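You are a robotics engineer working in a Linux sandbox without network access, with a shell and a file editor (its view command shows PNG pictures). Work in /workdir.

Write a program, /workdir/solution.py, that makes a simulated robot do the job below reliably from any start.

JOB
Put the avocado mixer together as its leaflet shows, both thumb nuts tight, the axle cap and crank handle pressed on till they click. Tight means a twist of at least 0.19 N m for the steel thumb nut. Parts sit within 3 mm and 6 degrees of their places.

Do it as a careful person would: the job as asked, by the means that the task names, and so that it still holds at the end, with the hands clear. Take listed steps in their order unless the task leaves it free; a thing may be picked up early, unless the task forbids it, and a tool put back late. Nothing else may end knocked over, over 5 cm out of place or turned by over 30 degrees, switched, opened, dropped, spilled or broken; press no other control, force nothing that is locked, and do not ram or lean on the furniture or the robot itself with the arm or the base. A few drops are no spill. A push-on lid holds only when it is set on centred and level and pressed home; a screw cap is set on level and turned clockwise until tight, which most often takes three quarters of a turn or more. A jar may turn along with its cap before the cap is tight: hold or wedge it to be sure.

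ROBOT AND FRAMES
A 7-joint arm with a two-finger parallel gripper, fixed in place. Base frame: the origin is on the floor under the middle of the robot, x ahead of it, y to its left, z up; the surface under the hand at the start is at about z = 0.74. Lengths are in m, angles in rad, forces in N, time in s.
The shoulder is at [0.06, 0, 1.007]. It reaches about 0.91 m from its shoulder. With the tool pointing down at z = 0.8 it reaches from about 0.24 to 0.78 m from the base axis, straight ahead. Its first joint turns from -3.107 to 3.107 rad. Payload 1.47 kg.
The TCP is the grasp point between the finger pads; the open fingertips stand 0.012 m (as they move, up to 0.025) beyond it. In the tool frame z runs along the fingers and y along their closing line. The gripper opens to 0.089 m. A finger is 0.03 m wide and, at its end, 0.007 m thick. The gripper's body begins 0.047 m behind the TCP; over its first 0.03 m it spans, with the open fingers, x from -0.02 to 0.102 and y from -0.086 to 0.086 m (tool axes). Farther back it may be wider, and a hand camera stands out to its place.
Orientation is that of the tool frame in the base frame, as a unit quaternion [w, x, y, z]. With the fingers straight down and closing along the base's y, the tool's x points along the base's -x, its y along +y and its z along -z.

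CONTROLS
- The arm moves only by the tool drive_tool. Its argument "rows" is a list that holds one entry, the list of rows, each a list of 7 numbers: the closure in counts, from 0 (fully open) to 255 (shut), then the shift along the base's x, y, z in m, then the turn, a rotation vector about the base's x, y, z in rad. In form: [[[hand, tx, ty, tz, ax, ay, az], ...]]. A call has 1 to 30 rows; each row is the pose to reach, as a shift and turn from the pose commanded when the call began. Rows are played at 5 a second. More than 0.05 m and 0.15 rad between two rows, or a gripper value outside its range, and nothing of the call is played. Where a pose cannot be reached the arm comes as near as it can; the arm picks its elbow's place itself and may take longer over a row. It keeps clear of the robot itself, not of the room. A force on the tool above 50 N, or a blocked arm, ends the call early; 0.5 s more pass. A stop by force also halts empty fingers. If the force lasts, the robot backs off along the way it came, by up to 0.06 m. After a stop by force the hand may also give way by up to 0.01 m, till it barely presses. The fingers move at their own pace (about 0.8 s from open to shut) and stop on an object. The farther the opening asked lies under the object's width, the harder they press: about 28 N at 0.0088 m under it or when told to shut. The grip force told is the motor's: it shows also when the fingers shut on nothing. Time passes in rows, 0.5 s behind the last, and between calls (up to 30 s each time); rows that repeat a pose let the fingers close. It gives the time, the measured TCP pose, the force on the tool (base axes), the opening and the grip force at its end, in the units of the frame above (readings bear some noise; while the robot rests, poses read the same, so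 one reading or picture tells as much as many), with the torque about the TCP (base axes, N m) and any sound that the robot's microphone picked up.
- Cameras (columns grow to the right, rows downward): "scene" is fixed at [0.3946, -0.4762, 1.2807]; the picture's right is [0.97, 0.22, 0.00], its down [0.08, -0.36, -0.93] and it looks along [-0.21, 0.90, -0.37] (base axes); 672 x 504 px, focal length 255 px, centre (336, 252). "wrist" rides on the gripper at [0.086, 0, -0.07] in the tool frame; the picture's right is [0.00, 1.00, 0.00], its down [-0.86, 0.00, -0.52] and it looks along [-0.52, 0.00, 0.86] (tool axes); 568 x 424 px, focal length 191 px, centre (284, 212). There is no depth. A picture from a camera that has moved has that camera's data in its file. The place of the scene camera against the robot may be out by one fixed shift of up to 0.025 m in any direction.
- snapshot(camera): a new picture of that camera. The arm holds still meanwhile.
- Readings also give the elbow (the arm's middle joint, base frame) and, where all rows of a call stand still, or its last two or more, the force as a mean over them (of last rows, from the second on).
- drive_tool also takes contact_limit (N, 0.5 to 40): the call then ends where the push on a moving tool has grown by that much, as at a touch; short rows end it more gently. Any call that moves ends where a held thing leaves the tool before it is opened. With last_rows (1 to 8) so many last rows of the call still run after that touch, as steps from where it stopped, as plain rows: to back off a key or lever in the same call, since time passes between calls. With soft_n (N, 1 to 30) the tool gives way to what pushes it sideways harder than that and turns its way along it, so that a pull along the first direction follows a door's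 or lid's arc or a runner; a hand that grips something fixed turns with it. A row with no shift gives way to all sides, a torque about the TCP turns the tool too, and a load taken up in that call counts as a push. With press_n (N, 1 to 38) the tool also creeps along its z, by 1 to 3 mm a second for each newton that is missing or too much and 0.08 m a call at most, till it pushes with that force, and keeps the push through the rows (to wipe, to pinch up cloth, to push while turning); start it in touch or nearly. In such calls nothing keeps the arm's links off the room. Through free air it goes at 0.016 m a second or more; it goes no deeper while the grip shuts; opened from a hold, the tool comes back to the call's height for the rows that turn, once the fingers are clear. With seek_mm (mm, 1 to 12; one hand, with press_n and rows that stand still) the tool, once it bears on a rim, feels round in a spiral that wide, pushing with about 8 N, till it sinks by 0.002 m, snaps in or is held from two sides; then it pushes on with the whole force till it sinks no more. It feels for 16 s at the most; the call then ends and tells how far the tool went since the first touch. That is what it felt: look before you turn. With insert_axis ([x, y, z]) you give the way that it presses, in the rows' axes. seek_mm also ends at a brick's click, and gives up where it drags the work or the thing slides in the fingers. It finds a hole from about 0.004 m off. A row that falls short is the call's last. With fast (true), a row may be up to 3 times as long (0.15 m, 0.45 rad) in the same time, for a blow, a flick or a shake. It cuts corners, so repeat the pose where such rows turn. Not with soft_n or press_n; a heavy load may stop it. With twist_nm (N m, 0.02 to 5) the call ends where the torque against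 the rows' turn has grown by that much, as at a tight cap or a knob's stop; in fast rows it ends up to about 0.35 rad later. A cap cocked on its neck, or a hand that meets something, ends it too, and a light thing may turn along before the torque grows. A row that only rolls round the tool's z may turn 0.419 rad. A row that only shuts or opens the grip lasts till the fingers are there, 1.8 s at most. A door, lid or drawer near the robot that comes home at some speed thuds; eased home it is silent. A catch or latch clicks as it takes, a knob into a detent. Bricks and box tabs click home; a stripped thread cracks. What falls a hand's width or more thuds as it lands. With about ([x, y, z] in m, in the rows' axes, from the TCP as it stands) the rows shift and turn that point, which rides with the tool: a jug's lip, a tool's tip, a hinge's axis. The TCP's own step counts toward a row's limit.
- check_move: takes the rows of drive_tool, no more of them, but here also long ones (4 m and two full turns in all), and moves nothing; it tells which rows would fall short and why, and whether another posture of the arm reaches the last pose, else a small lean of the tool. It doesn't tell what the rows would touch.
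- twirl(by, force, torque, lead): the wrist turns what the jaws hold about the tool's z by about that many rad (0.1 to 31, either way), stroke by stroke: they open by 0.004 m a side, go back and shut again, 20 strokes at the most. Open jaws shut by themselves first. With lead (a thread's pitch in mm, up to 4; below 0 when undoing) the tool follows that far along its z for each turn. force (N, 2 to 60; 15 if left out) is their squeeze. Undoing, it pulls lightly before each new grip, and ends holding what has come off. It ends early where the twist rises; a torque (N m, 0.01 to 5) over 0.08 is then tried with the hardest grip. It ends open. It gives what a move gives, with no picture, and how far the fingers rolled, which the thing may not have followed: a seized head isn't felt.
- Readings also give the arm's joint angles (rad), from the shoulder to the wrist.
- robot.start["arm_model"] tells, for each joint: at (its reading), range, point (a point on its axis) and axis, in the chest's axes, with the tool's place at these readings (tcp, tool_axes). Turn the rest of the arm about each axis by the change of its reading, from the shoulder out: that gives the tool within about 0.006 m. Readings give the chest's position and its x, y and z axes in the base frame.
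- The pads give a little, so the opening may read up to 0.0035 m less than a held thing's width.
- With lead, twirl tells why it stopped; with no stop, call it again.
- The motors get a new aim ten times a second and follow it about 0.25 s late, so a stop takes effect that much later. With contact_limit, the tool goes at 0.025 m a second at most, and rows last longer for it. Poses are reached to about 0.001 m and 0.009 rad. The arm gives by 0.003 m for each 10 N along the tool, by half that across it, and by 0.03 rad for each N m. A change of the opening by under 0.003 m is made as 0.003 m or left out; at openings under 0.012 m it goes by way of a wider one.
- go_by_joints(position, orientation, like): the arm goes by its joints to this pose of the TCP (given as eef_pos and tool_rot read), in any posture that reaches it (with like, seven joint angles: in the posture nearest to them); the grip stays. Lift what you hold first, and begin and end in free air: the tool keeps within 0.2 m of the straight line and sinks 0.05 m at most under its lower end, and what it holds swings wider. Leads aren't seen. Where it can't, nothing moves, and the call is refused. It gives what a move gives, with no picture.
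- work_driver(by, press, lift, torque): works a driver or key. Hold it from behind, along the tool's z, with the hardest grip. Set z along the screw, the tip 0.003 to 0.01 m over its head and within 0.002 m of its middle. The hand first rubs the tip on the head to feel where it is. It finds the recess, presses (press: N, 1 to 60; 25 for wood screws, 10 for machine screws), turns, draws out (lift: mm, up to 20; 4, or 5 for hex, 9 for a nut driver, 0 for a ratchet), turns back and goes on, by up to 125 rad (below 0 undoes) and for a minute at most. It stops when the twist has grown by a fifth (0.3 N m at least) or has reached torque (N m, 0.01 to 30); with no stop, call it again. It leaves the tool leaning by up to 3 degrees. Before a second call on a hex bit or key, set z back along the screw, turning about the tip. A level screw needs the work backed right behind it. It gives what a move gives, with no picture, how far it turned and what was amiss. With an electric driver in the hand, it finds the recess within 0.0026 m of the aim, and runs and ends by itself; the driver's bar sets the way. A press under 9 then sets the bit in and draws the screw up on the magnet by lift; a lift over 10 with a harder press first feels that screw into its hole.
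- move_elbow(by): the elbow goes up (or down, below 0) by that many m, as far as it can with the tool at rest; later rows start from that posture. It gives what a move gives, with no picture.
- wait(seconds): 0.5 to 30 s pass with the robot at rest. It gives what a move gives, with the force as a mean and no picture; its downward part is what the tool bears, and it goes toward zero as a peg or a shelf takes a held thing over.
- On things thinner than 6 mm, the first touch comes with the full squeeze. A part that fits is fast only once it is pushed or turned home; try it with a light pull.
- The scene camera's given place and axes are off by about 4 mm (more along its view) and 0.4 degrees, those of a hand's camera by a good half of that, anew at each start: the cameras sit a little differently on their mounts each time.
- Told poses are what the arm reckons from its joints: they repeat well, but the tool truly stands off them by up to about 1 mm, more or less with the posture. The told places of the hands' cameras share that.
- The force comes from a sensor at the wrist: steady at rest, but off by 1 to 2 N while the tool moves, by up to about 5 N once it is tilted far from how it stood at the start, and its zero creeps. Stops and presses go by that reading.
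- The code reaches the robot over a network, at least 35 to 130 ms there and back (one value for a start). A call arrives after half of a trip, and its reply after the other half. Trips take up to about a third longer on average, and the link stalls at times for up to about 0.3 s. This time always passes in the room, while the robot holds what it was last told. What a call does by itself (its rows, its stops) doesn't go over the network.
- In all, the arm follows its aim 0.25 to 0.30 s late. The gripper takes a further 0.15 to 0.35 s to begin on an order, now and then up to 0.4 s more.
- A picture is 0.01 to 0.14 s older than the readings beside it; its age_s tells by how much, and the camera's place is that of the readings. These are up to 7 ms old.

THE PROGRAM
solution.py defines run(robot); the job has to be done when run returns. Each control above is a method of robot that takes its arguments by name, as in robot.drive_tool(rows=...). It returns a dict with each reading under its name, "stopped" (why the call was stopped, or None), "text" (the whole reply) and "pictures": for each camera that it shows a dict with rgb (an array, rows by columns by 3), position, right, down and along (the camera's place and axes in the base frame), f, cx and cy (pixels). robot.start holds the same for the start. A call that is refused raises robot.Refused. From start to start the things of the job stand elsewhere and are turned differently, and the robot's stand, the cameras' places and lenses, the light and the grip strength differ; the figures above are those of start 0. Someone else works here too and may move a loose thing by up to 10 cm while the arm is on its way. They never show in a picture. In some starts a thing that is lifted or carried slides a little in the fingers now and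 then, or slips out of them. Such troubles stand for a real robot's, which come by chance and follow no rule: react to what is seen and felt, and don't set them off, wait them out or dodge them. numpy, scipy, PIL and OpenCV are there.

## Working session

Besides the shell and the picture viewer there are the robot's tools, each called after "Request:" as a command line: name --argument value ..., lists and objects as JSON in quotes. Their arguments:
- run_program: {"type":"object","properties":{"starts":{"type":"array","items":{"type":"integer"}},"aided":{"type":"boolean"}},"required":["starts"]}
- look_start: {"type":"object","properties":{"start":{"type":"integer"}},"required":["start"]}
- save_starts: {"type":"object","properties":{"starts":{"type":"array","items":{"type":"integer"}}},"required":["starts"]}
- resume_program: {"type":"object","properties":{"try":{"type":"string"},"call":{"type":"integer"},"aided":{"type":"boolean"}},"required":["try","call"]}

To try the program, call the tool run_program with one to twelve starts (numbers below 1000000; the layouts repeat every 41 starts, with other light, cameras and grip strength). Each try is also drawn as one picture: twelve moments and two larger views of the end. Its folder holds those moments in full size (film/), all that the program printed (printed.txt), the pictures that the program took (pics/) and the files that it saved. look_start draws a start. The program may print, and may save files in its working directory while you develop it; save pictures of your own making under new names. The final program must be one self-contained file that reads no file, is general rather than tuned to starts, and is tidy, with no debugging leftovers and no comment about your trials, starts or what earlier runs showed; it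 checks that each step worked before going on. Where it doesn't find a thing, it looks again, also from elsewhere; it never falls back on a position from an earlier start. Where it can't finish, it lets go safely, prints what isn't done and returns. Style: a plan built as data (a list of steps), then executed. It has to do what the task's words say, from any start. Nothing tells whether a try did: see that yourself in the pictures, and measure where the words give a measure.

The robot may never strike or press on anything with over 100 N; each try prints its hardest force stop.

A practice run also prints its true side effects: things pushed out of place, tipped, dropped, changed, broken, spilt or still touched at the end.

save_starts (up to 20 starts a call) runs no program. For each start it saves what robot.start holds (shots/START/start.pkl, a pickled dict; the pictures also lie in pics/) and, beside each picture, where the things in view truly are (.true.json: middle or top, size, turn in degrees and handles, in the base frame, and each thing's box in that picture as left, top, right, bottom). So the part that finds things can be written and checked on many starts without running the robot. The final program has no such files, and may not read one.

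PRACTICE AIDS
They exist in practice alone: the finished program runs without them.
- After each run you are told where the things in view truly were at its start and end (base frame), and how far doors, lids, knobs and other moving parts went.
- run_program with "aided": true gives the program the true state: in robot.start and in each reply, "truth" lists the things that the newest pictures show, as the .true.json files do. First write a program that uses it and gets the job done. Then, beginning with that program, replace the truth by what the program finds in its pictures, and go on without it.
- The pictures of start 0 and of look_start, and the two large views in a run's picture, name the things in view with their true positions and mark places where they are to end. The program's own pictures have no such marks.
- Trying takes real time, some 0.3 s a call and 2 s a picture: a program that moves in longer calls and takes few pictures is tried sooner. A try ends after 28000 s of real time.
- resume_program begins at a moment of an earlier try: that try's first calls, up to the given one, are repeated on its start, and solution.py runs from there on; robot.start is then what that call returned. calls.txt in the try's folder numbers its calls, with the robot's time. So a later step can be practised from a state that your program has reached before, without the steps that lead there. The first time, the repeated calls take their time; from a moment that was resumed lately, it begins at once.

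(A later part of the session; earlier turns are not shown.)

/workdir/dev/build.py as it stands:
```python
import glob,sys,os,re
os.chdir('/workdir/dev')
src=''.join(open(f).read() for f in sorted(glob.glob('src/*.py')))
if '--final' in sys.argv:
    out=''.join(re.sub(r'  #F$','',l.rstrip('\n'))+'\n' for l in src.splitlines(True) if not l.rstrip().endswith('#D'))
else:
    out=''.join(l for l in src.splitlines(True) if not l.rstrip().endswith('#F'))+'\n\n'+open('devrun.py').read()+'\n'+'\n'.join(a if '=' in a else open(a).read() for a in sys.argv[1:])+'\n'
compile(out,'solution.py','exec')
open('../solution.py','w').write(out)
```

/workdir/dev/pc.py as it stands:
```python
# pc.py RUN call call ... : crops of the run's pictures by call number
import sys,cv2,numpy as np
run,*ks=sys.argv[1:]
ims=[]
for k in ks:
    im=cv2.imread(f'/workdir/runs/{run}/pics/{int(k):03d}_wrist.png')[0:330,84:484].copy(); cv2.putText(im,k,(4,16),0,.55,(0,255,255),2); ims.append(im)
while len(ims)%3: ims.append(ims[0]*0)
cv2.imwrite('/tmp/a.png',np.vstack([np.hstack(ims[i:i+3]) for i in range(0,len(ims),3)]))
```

View /tmp/a.png

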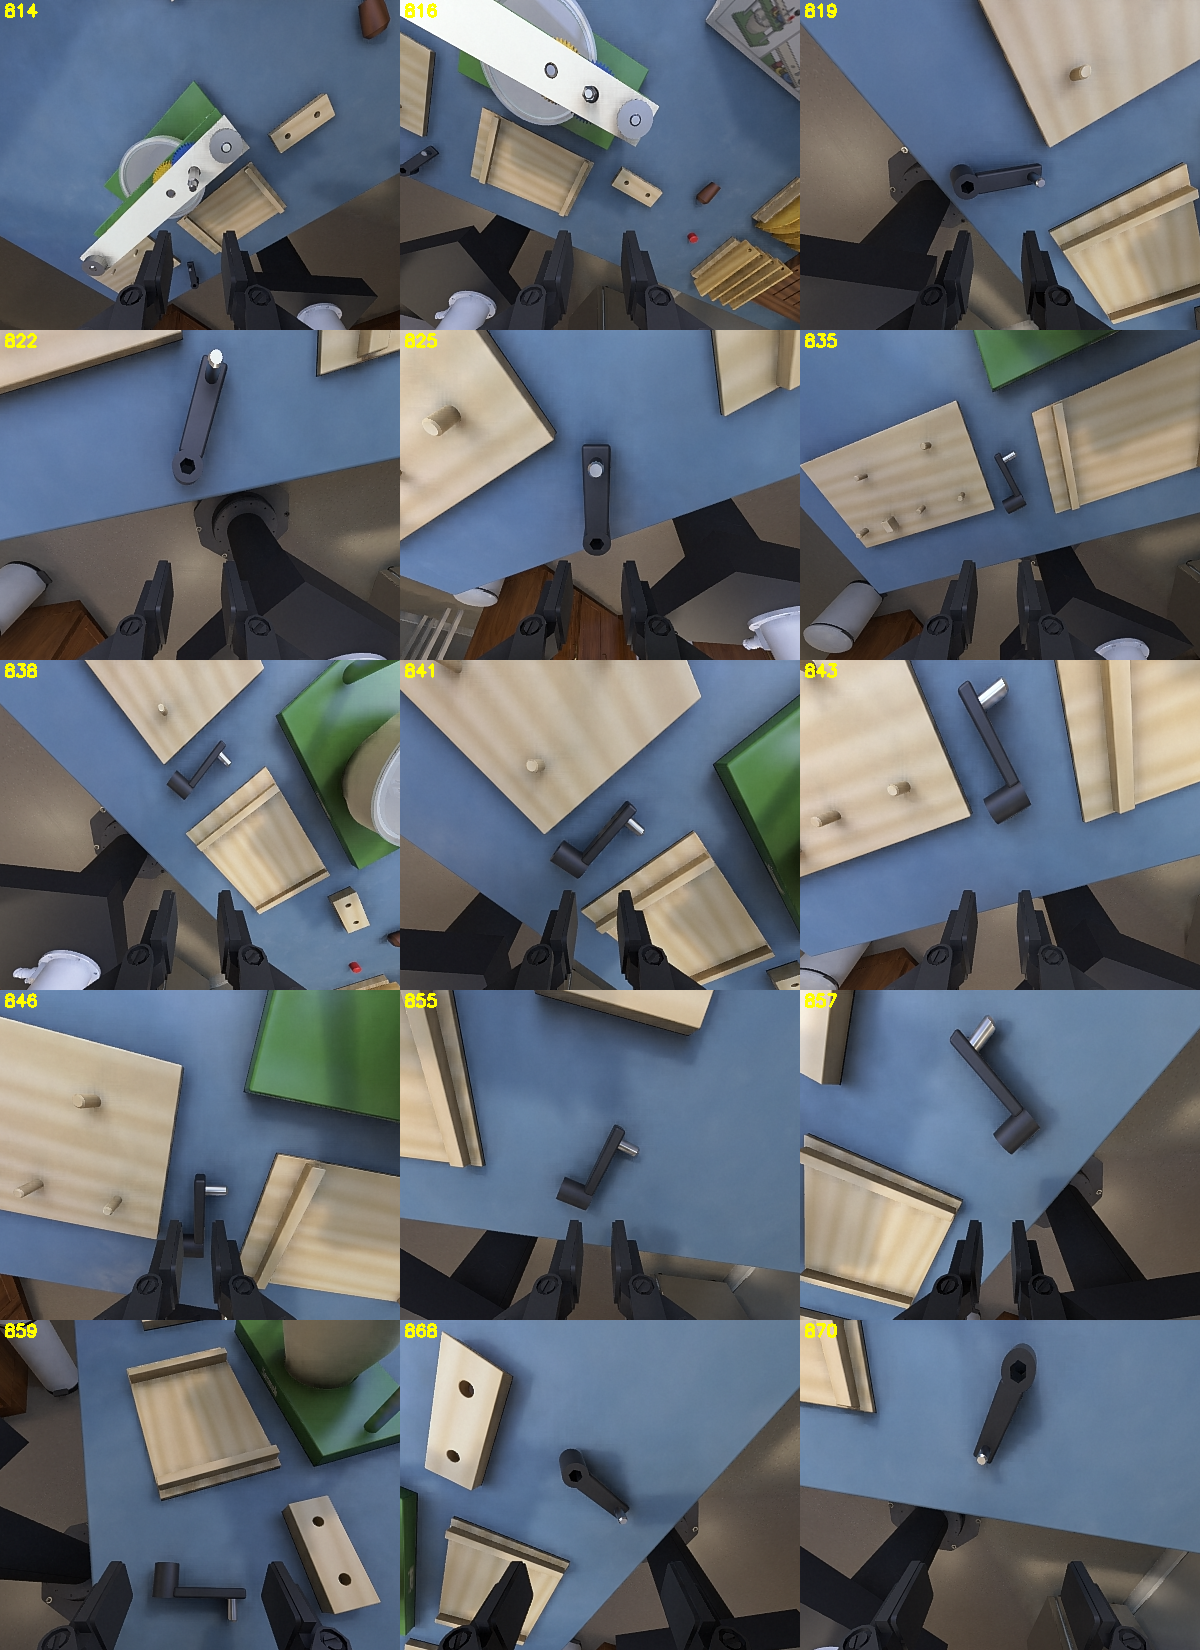

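```bash
cd /workdir/dev; python pc.py 072_start192 634 640 645 648 656 662 670 675 677 684 903 963
```

```text
(no output)
```

View /tmp/a.png

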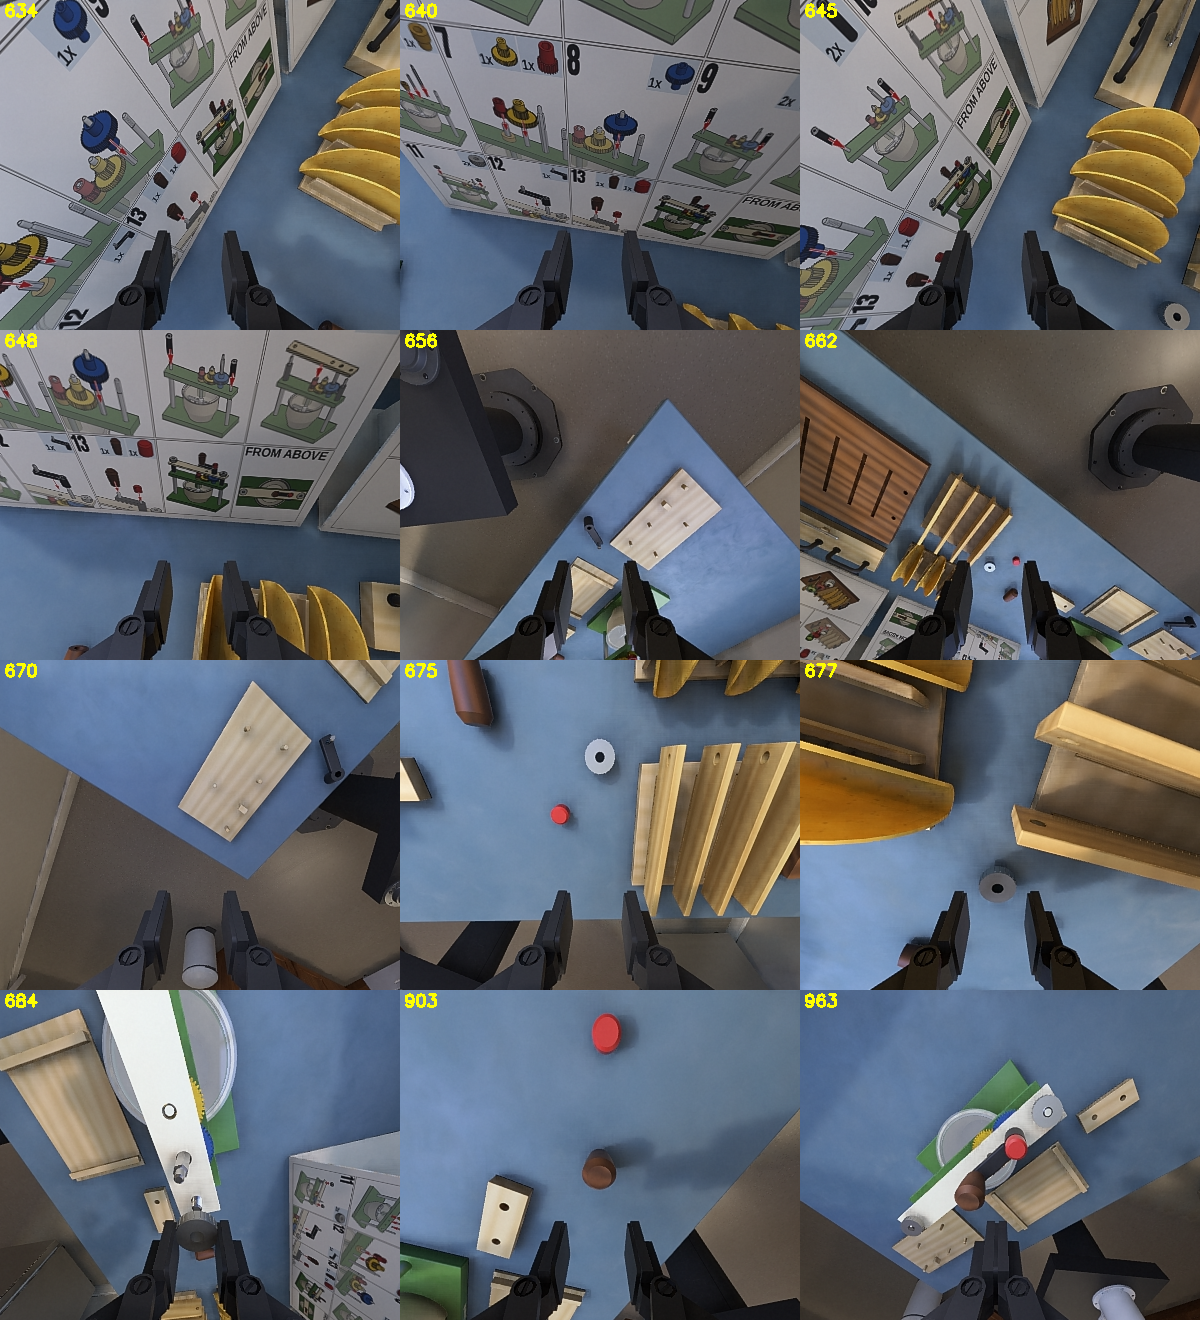

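```bash
cd /workdir; for f in runs/0[5-7]*/log.txt; do n=$(grep -nE '>> [0-9]+ .*force' $f | head -2); if [ -n "$n" ]; then l=$(echo "$n" | head -1 | cut -d: -f1); echo "$f: $(head -$l $f | grep '^==' | tail -1 | cut -c1-40) | $(sed -n "$((l-1)),$((l+1))p" $f | cut -c1-90 | tr '\n' '|')"; fi; done | tail -20; grep -n 'def press' -A32 solution.py | head -90
```

```text
runs/050_start98/log.txt: == 4 bushing call 167 t=309 cpu=42 |      >> 201 stops so far 2, the hardest at 50 N|     >> 201 stopped in row 5: the force on the tool passed its limit at 50 N (the readings|   press 35 gap 0.0 [ 0.1 -6.4 34. ] |
2420:    def press(self, part, opening, till_click=False):
2421-        """Presses a part down with the fingertips till it is home or clicks. Returns whether it did."""
2422-        arm, home = self.arm, self.bench.stand.pose(part.seat(part.shape.peak))
2423-        arm.lift(0.02)
2424-        tool = self.planner.to_press(at_height(home, part.top[2]), opening)
2425-        if not tool:
2426-            raise Trouble("there is no room to press it home")
2427-        arm.set_opening(opening)
2428-        self.pilot.go_over(tool)
2429-        self.pilot.descend(tool.shifted(UP * 5 * MM), 6)
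2430-        zero, force, done = arm.rest(), 14, False
2431-        arm.touch(tool.shifted(-UP * 15 * MM), 5)
2432-        for _ in range(30):
2433-            before = arm.here.p[2]
2434-            arm.push(force, zero)
2435-            gap = arm.here.p[2] - tool.p[2] + part.top[2] - home[2]
2436-            stalled = before - arm.here.p[2] < 0.4 * MM and (arm.force - zero)[2] > force - 4
2437-            done = arm.clicked if till_click else stalled and gap < 0.3 * MM
2438-            if done or (stalled and force > 40):
2439-                break
2440-            force += 7 * stalled
2441-        arm.push(0, zero)
2442-        part.pose = self.bench.stand.pose @ part.seat
2443-        return done
2444-
2445:    def press_in(self, part):
2446-        self.press(part, 13.5 * MM)
2447-
2448-    def click_on(self, part):
2449-        part.fast = self.arm.clicked or self.press(part, 0, till_click=True)
2450-        if not part.fast:
2451-            raise Trouble("it did not click")
2452-
2453-    def screw_on(self, nut):
2454-        """Turns a nut down in strokes, each as long as there is room for, and tightens it."""
2455-        arm, stroke = self.arm, self.planner.to_screw(nut)
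2456-        if not stroke:
2457-            raise Trouble("there is no room to turn it")
2458-        (start, angle), axis = stroke, self.bench.stand.pose(nut.seat.p)
2459-        opened, swing = (nut.grips[0].width + 7) * MM, 0.35 if start.axis[2] < -0.999 else 0.14
2460-
2461-        def strokes(first, last, step, sink=0.0):
2462-            angles = np.linspace(first, last, int(np.ceil(abs(last - first) / step)) + 1)[1:]
2463-            return [start.turned(-UP * a, axis).shifted(-UP * sink * (0.6 + a / FULL)) for a in angles]
2464-
2465-        def grip():
2466-            arm.set_opening(0)
2467-            if arm.opening < 22 * MM:
2468-                raise Trouble("it is not on its post")
2469-
2470-        def go_back(gone):
2471-            arm.set_opening(opened)
2472-            arm.follow(line(arm.aim, start.turned(-UP * gone, axis)) + strokes(gone, 0, swing))
2473-
2474-        def run_down():
2475-            """A quick stroke. Returns whether the torque stopped it."""
2476-            grip()
2477-            arm.play(strokes(0, angle, swing, THREAD), twist_nm=SNUG)
```

```bash
cd /workdir/dev; python build.py; wc -l ../solution.py
```

```text
2729 ../solution.py
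```

Request:
run_program --starts '[192,196]' --aided true

```text
start 192: the program ran to its end; ended at 1242 s after 761 calls; force stops 0; side effects: none; picture: runs/073_start192/film.png
truly, at the start (base frame, m): mixer stand middle [0.491, 0.448, 0.831], turned -42.0 degrees; mixer bowl middle [0.385, 0.703, 0.778], turned 61.0 degrees; splash guard middle [0.654, 0.312, 0.751], turned -48.0 degrees; mashing paddle middle [0.22, 0.583, 0.82], turned -45.0 degrees; gear deck middle [0.422, 0.354, 0.761], turned -42.0 degrees; top plate middle [0.372, 0.299, 0.758], turned -42.0 degrees; short axle middle [0.556, 0.262, 0.772], turned -46.0 degrees; crank axle middle [0.59, 0.228, 0.791], turned -46.0 degrees; brass bushing middle [0.534, 0.119, 0.749], turned 27.0 degrees; small gear middle [0.178, 0.456, 0.75], turned -29.0 degrees; double gear middle [0.08, 0.549, 0.758], turned 42.0 degrees; drive gear middle [0.128, 0.494, 0.758], turned 86.0 degrees; spacer sleeve middle [0.733, 0.359, 0.759], turned 133.0 degrees; spacer sleeve middle [0.825, 0.241, 0.759], turned 158.0 degrees; crank arm middle [0.221, 0.392, 0.755], turned 16.0 degrees; steel thumb nut middle [0.459, 0.172, 0.747], turned 76.0 degrees
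truly, at the end (base frame, m): mixer stand middle [0.491, 0.449, 0.831], turned -42.0 degrees; mixer bowl middle [0.491, 0.449, 0.788], turned 8.0 degrees; splash guard middle [0.491, 0.449, 0.831], turned -28.0 degrees; gear deck middle [0.491, 0.449, 0.858], turned -42.0 degrees; top plate middle [0.49, 0.449, 0.905], turned -42.0 degrees; double gear middle [0.515, 0.428, 0.882], turned -60.0 degrees; drive gear middle [0.538, 0.406, 0.882], turned 78.0 degrees; spacer sleeve middle [0.416, 0.515, 0.883], turned -169.0 degrees; crank arm middle [0.517, 0.424, 0.928], turned 139.0 degrees; steel thumb nut middle [0.416, 0.515, 0.914], turned 79.0 degrees; steel thumb nut middle [0.565, 0.382, 0.914], turned 27.0 degrees; axle cap middle [0.536, 0.407, 0.943], turned 56.0 degrees; crank handle middle [0.496, 0.442, 0.952], turned 126.0 degrees; plate rest middle [0.396, 0.326, 0.747], turned -42.0 degrees; axle holder middle [0.573, 0.245, 0.748], turned -46.0 degrees; peg board middle [0.224, 0.539, 0.754], turned -45.0 degrees
[top plate c383]   TROUBLE it slipped out of the fingers
t=1242 calls=761 cpu=76 mem=295M
The mixer is put together.

start 196: the program ran to its end; ended at 1224 s after 702 calls; force stops 0; side effects: none; picture: runs/073_start196/film.png
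truly, at the start (base frame, m): mixer stand middle [0.455, 0.484, 0.831], turned -48.0 degrees; mixer bowl middle [0.456, 0.775, 0.778], turned 15.0 degrees; splash guard middle [0.657, 0.364, 0.751], turned 42.0 degrees; mashing paddle middle [0.189, 0.669, 0.82], turned -41.0 degrees; gear deck middle [0.395, 0.381, 0.761], turned -46.0 degrees; top plate middle [0.342, 0.33, 0.758], turned -46.0 degrees; short axle middle [0.565, 0.278, 0.772], turned -44.0 degrees; crank axle middle [0.599, 0.244, 0.791], turned -44.0 degrees; brass bushing middle [0.325, 0.254, 0.749], turned 105.0 degrees; small gear middle [0.262, 0.322, 0.75], turned 140.0 degrees; double gear middle [0.509, 0.658, 0.758], turned -134.0 degrees; drive gear middle [0.04, 0.573, 0.758], turned 5.0 degrees; spacer sleeve middle [0.514, 0.236, 0.759], turned 155.0 degrees; spacer sleeve middle [0.734, 0.283, 0.759], turned 37.0 degrees; crank arm middle [0.233, 0.45, 0.755], turned 32.0 degrees; steel thumb nut middle [0.797, 0.287, 0.747], turned -139.0 degrees
truly, at the end (base frame, m): mixer stand middle [0.455, 0.484, 0.831], turned -48.0 degrees; mixer bowl middle [0.456, 0.484, 0.788], turned 20.0 degrees; splash guard middle [0.455, 0.484, 0.831], turned 61.0 degrees; gear deck middle [0.455, 0.484, 0.858], turned -48.0 degrees; top plate middle [0.455, 0.484, 0.905], turned -48.0 degrees; small gear middle [0.455, 0.483, 0.882], turned 15.0 degrees; double gear middle [0.477, 0.46, 0.882], turned -151.0 degrees; drive gear middle [0.498, 0.436, 0.882], turned -48.0 degrees; spacer sleeve middle [0.388, 0.558, 0.883], turned -118.0 degrees; spacer sleeve middle [0.523, 0.41, 0.883], turned 110.0 degrees; crank arm middle [0.48, 0.457, 0.928], turned 131.0 degrees; steel thumb nut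 middle [0.523, 0.41, 0.914], turned 144.0 degrees; steel thumb nut middle [0.388, 0.558, 0.914], turned -134.0 degrees; axle cap middle [0.497, 0.437, 0.943], turned -36.0 degrees; crank handle middle [0.462, 0.477, 0.952], turned 132.0 degrees; plate rest middle [0.368, 0.355, 0.747], turned -46.0 degrees
[splash guard c111]   TROUBLE it has been moved
t=1224 calls=702 cpu=74 mem=285M
The mixer is put together.
```

```bash
cd /workdir; cp backup/final_v4.py solution.py; cmp solution.py runs/072_start192/solution.py && echo restored; for f in runs/073*/log.txt; do echo $f; grep -E -B4 -A3 'stops so far' $f | cut -c1-150 | head -30; grep -iE 'tight|click|TROUBLE' $f | cut -c1-150 | head -14; done
```

```text
restored
runs/073_start192/log.txt
  TROUBLE it slipped out of the fingers
   tighten -0.02 [0.28 0.21 0.12 0.12 0.34 0.27 0.12 0.07]
   tighten -0.01 [0.06 0.24 0.32 0.32 0.23 0.16 0.11 0.37]
   press 28 gap -5.0 [-3.6  1.4 22.4] clicked
   press 21 gap 0.5 [-1.5 -1.4 16.2] clicked
runs/073_start196/log.txt
  TROUBLE it has been moved
   tighten -0.01 [0.29 0.35 0.25 0.16 0.05 0.36 0.29 0.19]
   tighten -0.02 [0.22 0.31 0.31 0.24 0.13 0.18 0.36 0.25]
   press 28 gap -4.9 [-3.9  2.6 21.6] clicked
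   press 21 gap -0.0 [-1.4 -1.6 16. ] clicked
```

```bash
cd /workdir/dev; cat > q_gears.py <<'E'
import cv2,glob,numpy as np
ims=[]
for s in range(192,202):
    best=(0,None,None,None)
    for f in sorted(glob.glob(f'../runs/072_start{s}/pics/*wrist.png')):
        k=int(f.split('/')[-1].split('_')[0])
        if k<280: continue
        im=cv2.imread(f); h,sa,v=cv2.cvtColor(im,cv2.COLOR_BGR2HSV).transpose(2,0,1)
        g=cv2.dilate(((h>45)&(h<80)&(sa>90)).astype('u1'),np.ones((31,31)))>0
        m=[g&(h>18)&(h<32)&(sa>150),g&(h>105)&(h<120)&(sa>175),g&((h<5)|(h>170))&(sa>150)&(v>70)]
        n=min(x.sum() for x in m)
        if n>best[0]:
            c=np.array([np.median(np.argwhere(x),0) for x in m])
            if np.ptp(c,axis=0).max()<150: best=(n,im,c.mean(0),k)
    _,im,c,k=best
    t=cv2.resize(cv2.getRectSubPix(im,(240,200),(float(c[1]),float(c[0]))),None,fx=1.4,fy=1.4,interpolation=cv2.INTER_CUBIC)
    cv2.putText(t,f'{s} p{k}',(4,18),0,.6,(0,255,255),2); ims.append(t)
ims+=[ims[0]*0]*2
cv2.imwrite('/tmp/a.png',np.vstack([np.hstack(ims[i:i+4]) for i in (0,4,8)]))
E
python q_gears.py; cd ..; cmp solution.py runs/072_start201/solution.py && echo same-as-tested; grep -nE 'truth|open\(|pickle|imwrite|imread' solution.py | head; grep -E '^(import|from)' solution.py
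```

```text
same-as-tested
import copy
import functools
import itertools
from contextlib import suppress
from dataclasses import dataclass, field
import cv2
import numpy as np
from scipy.spatial.transform import Rotation
```

View /tmp/a.png

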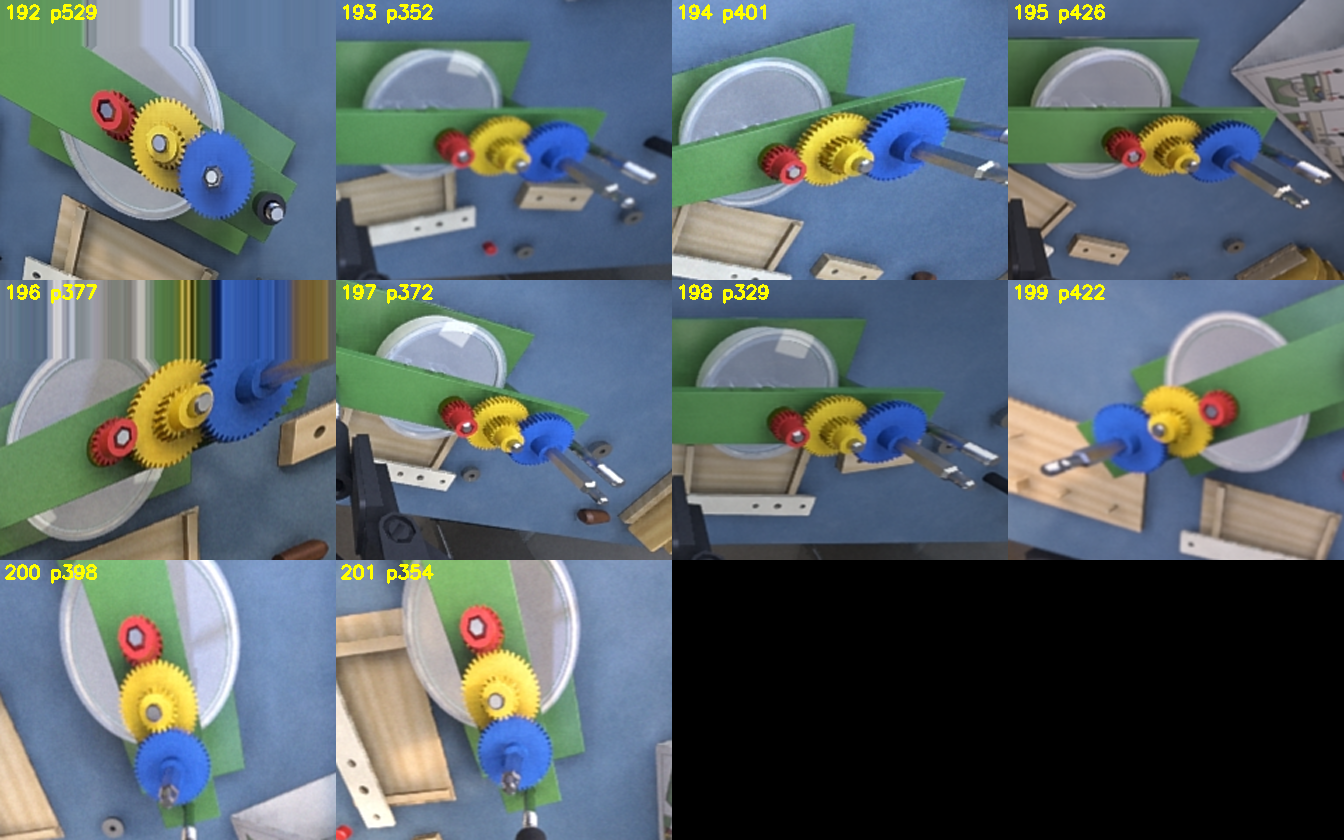

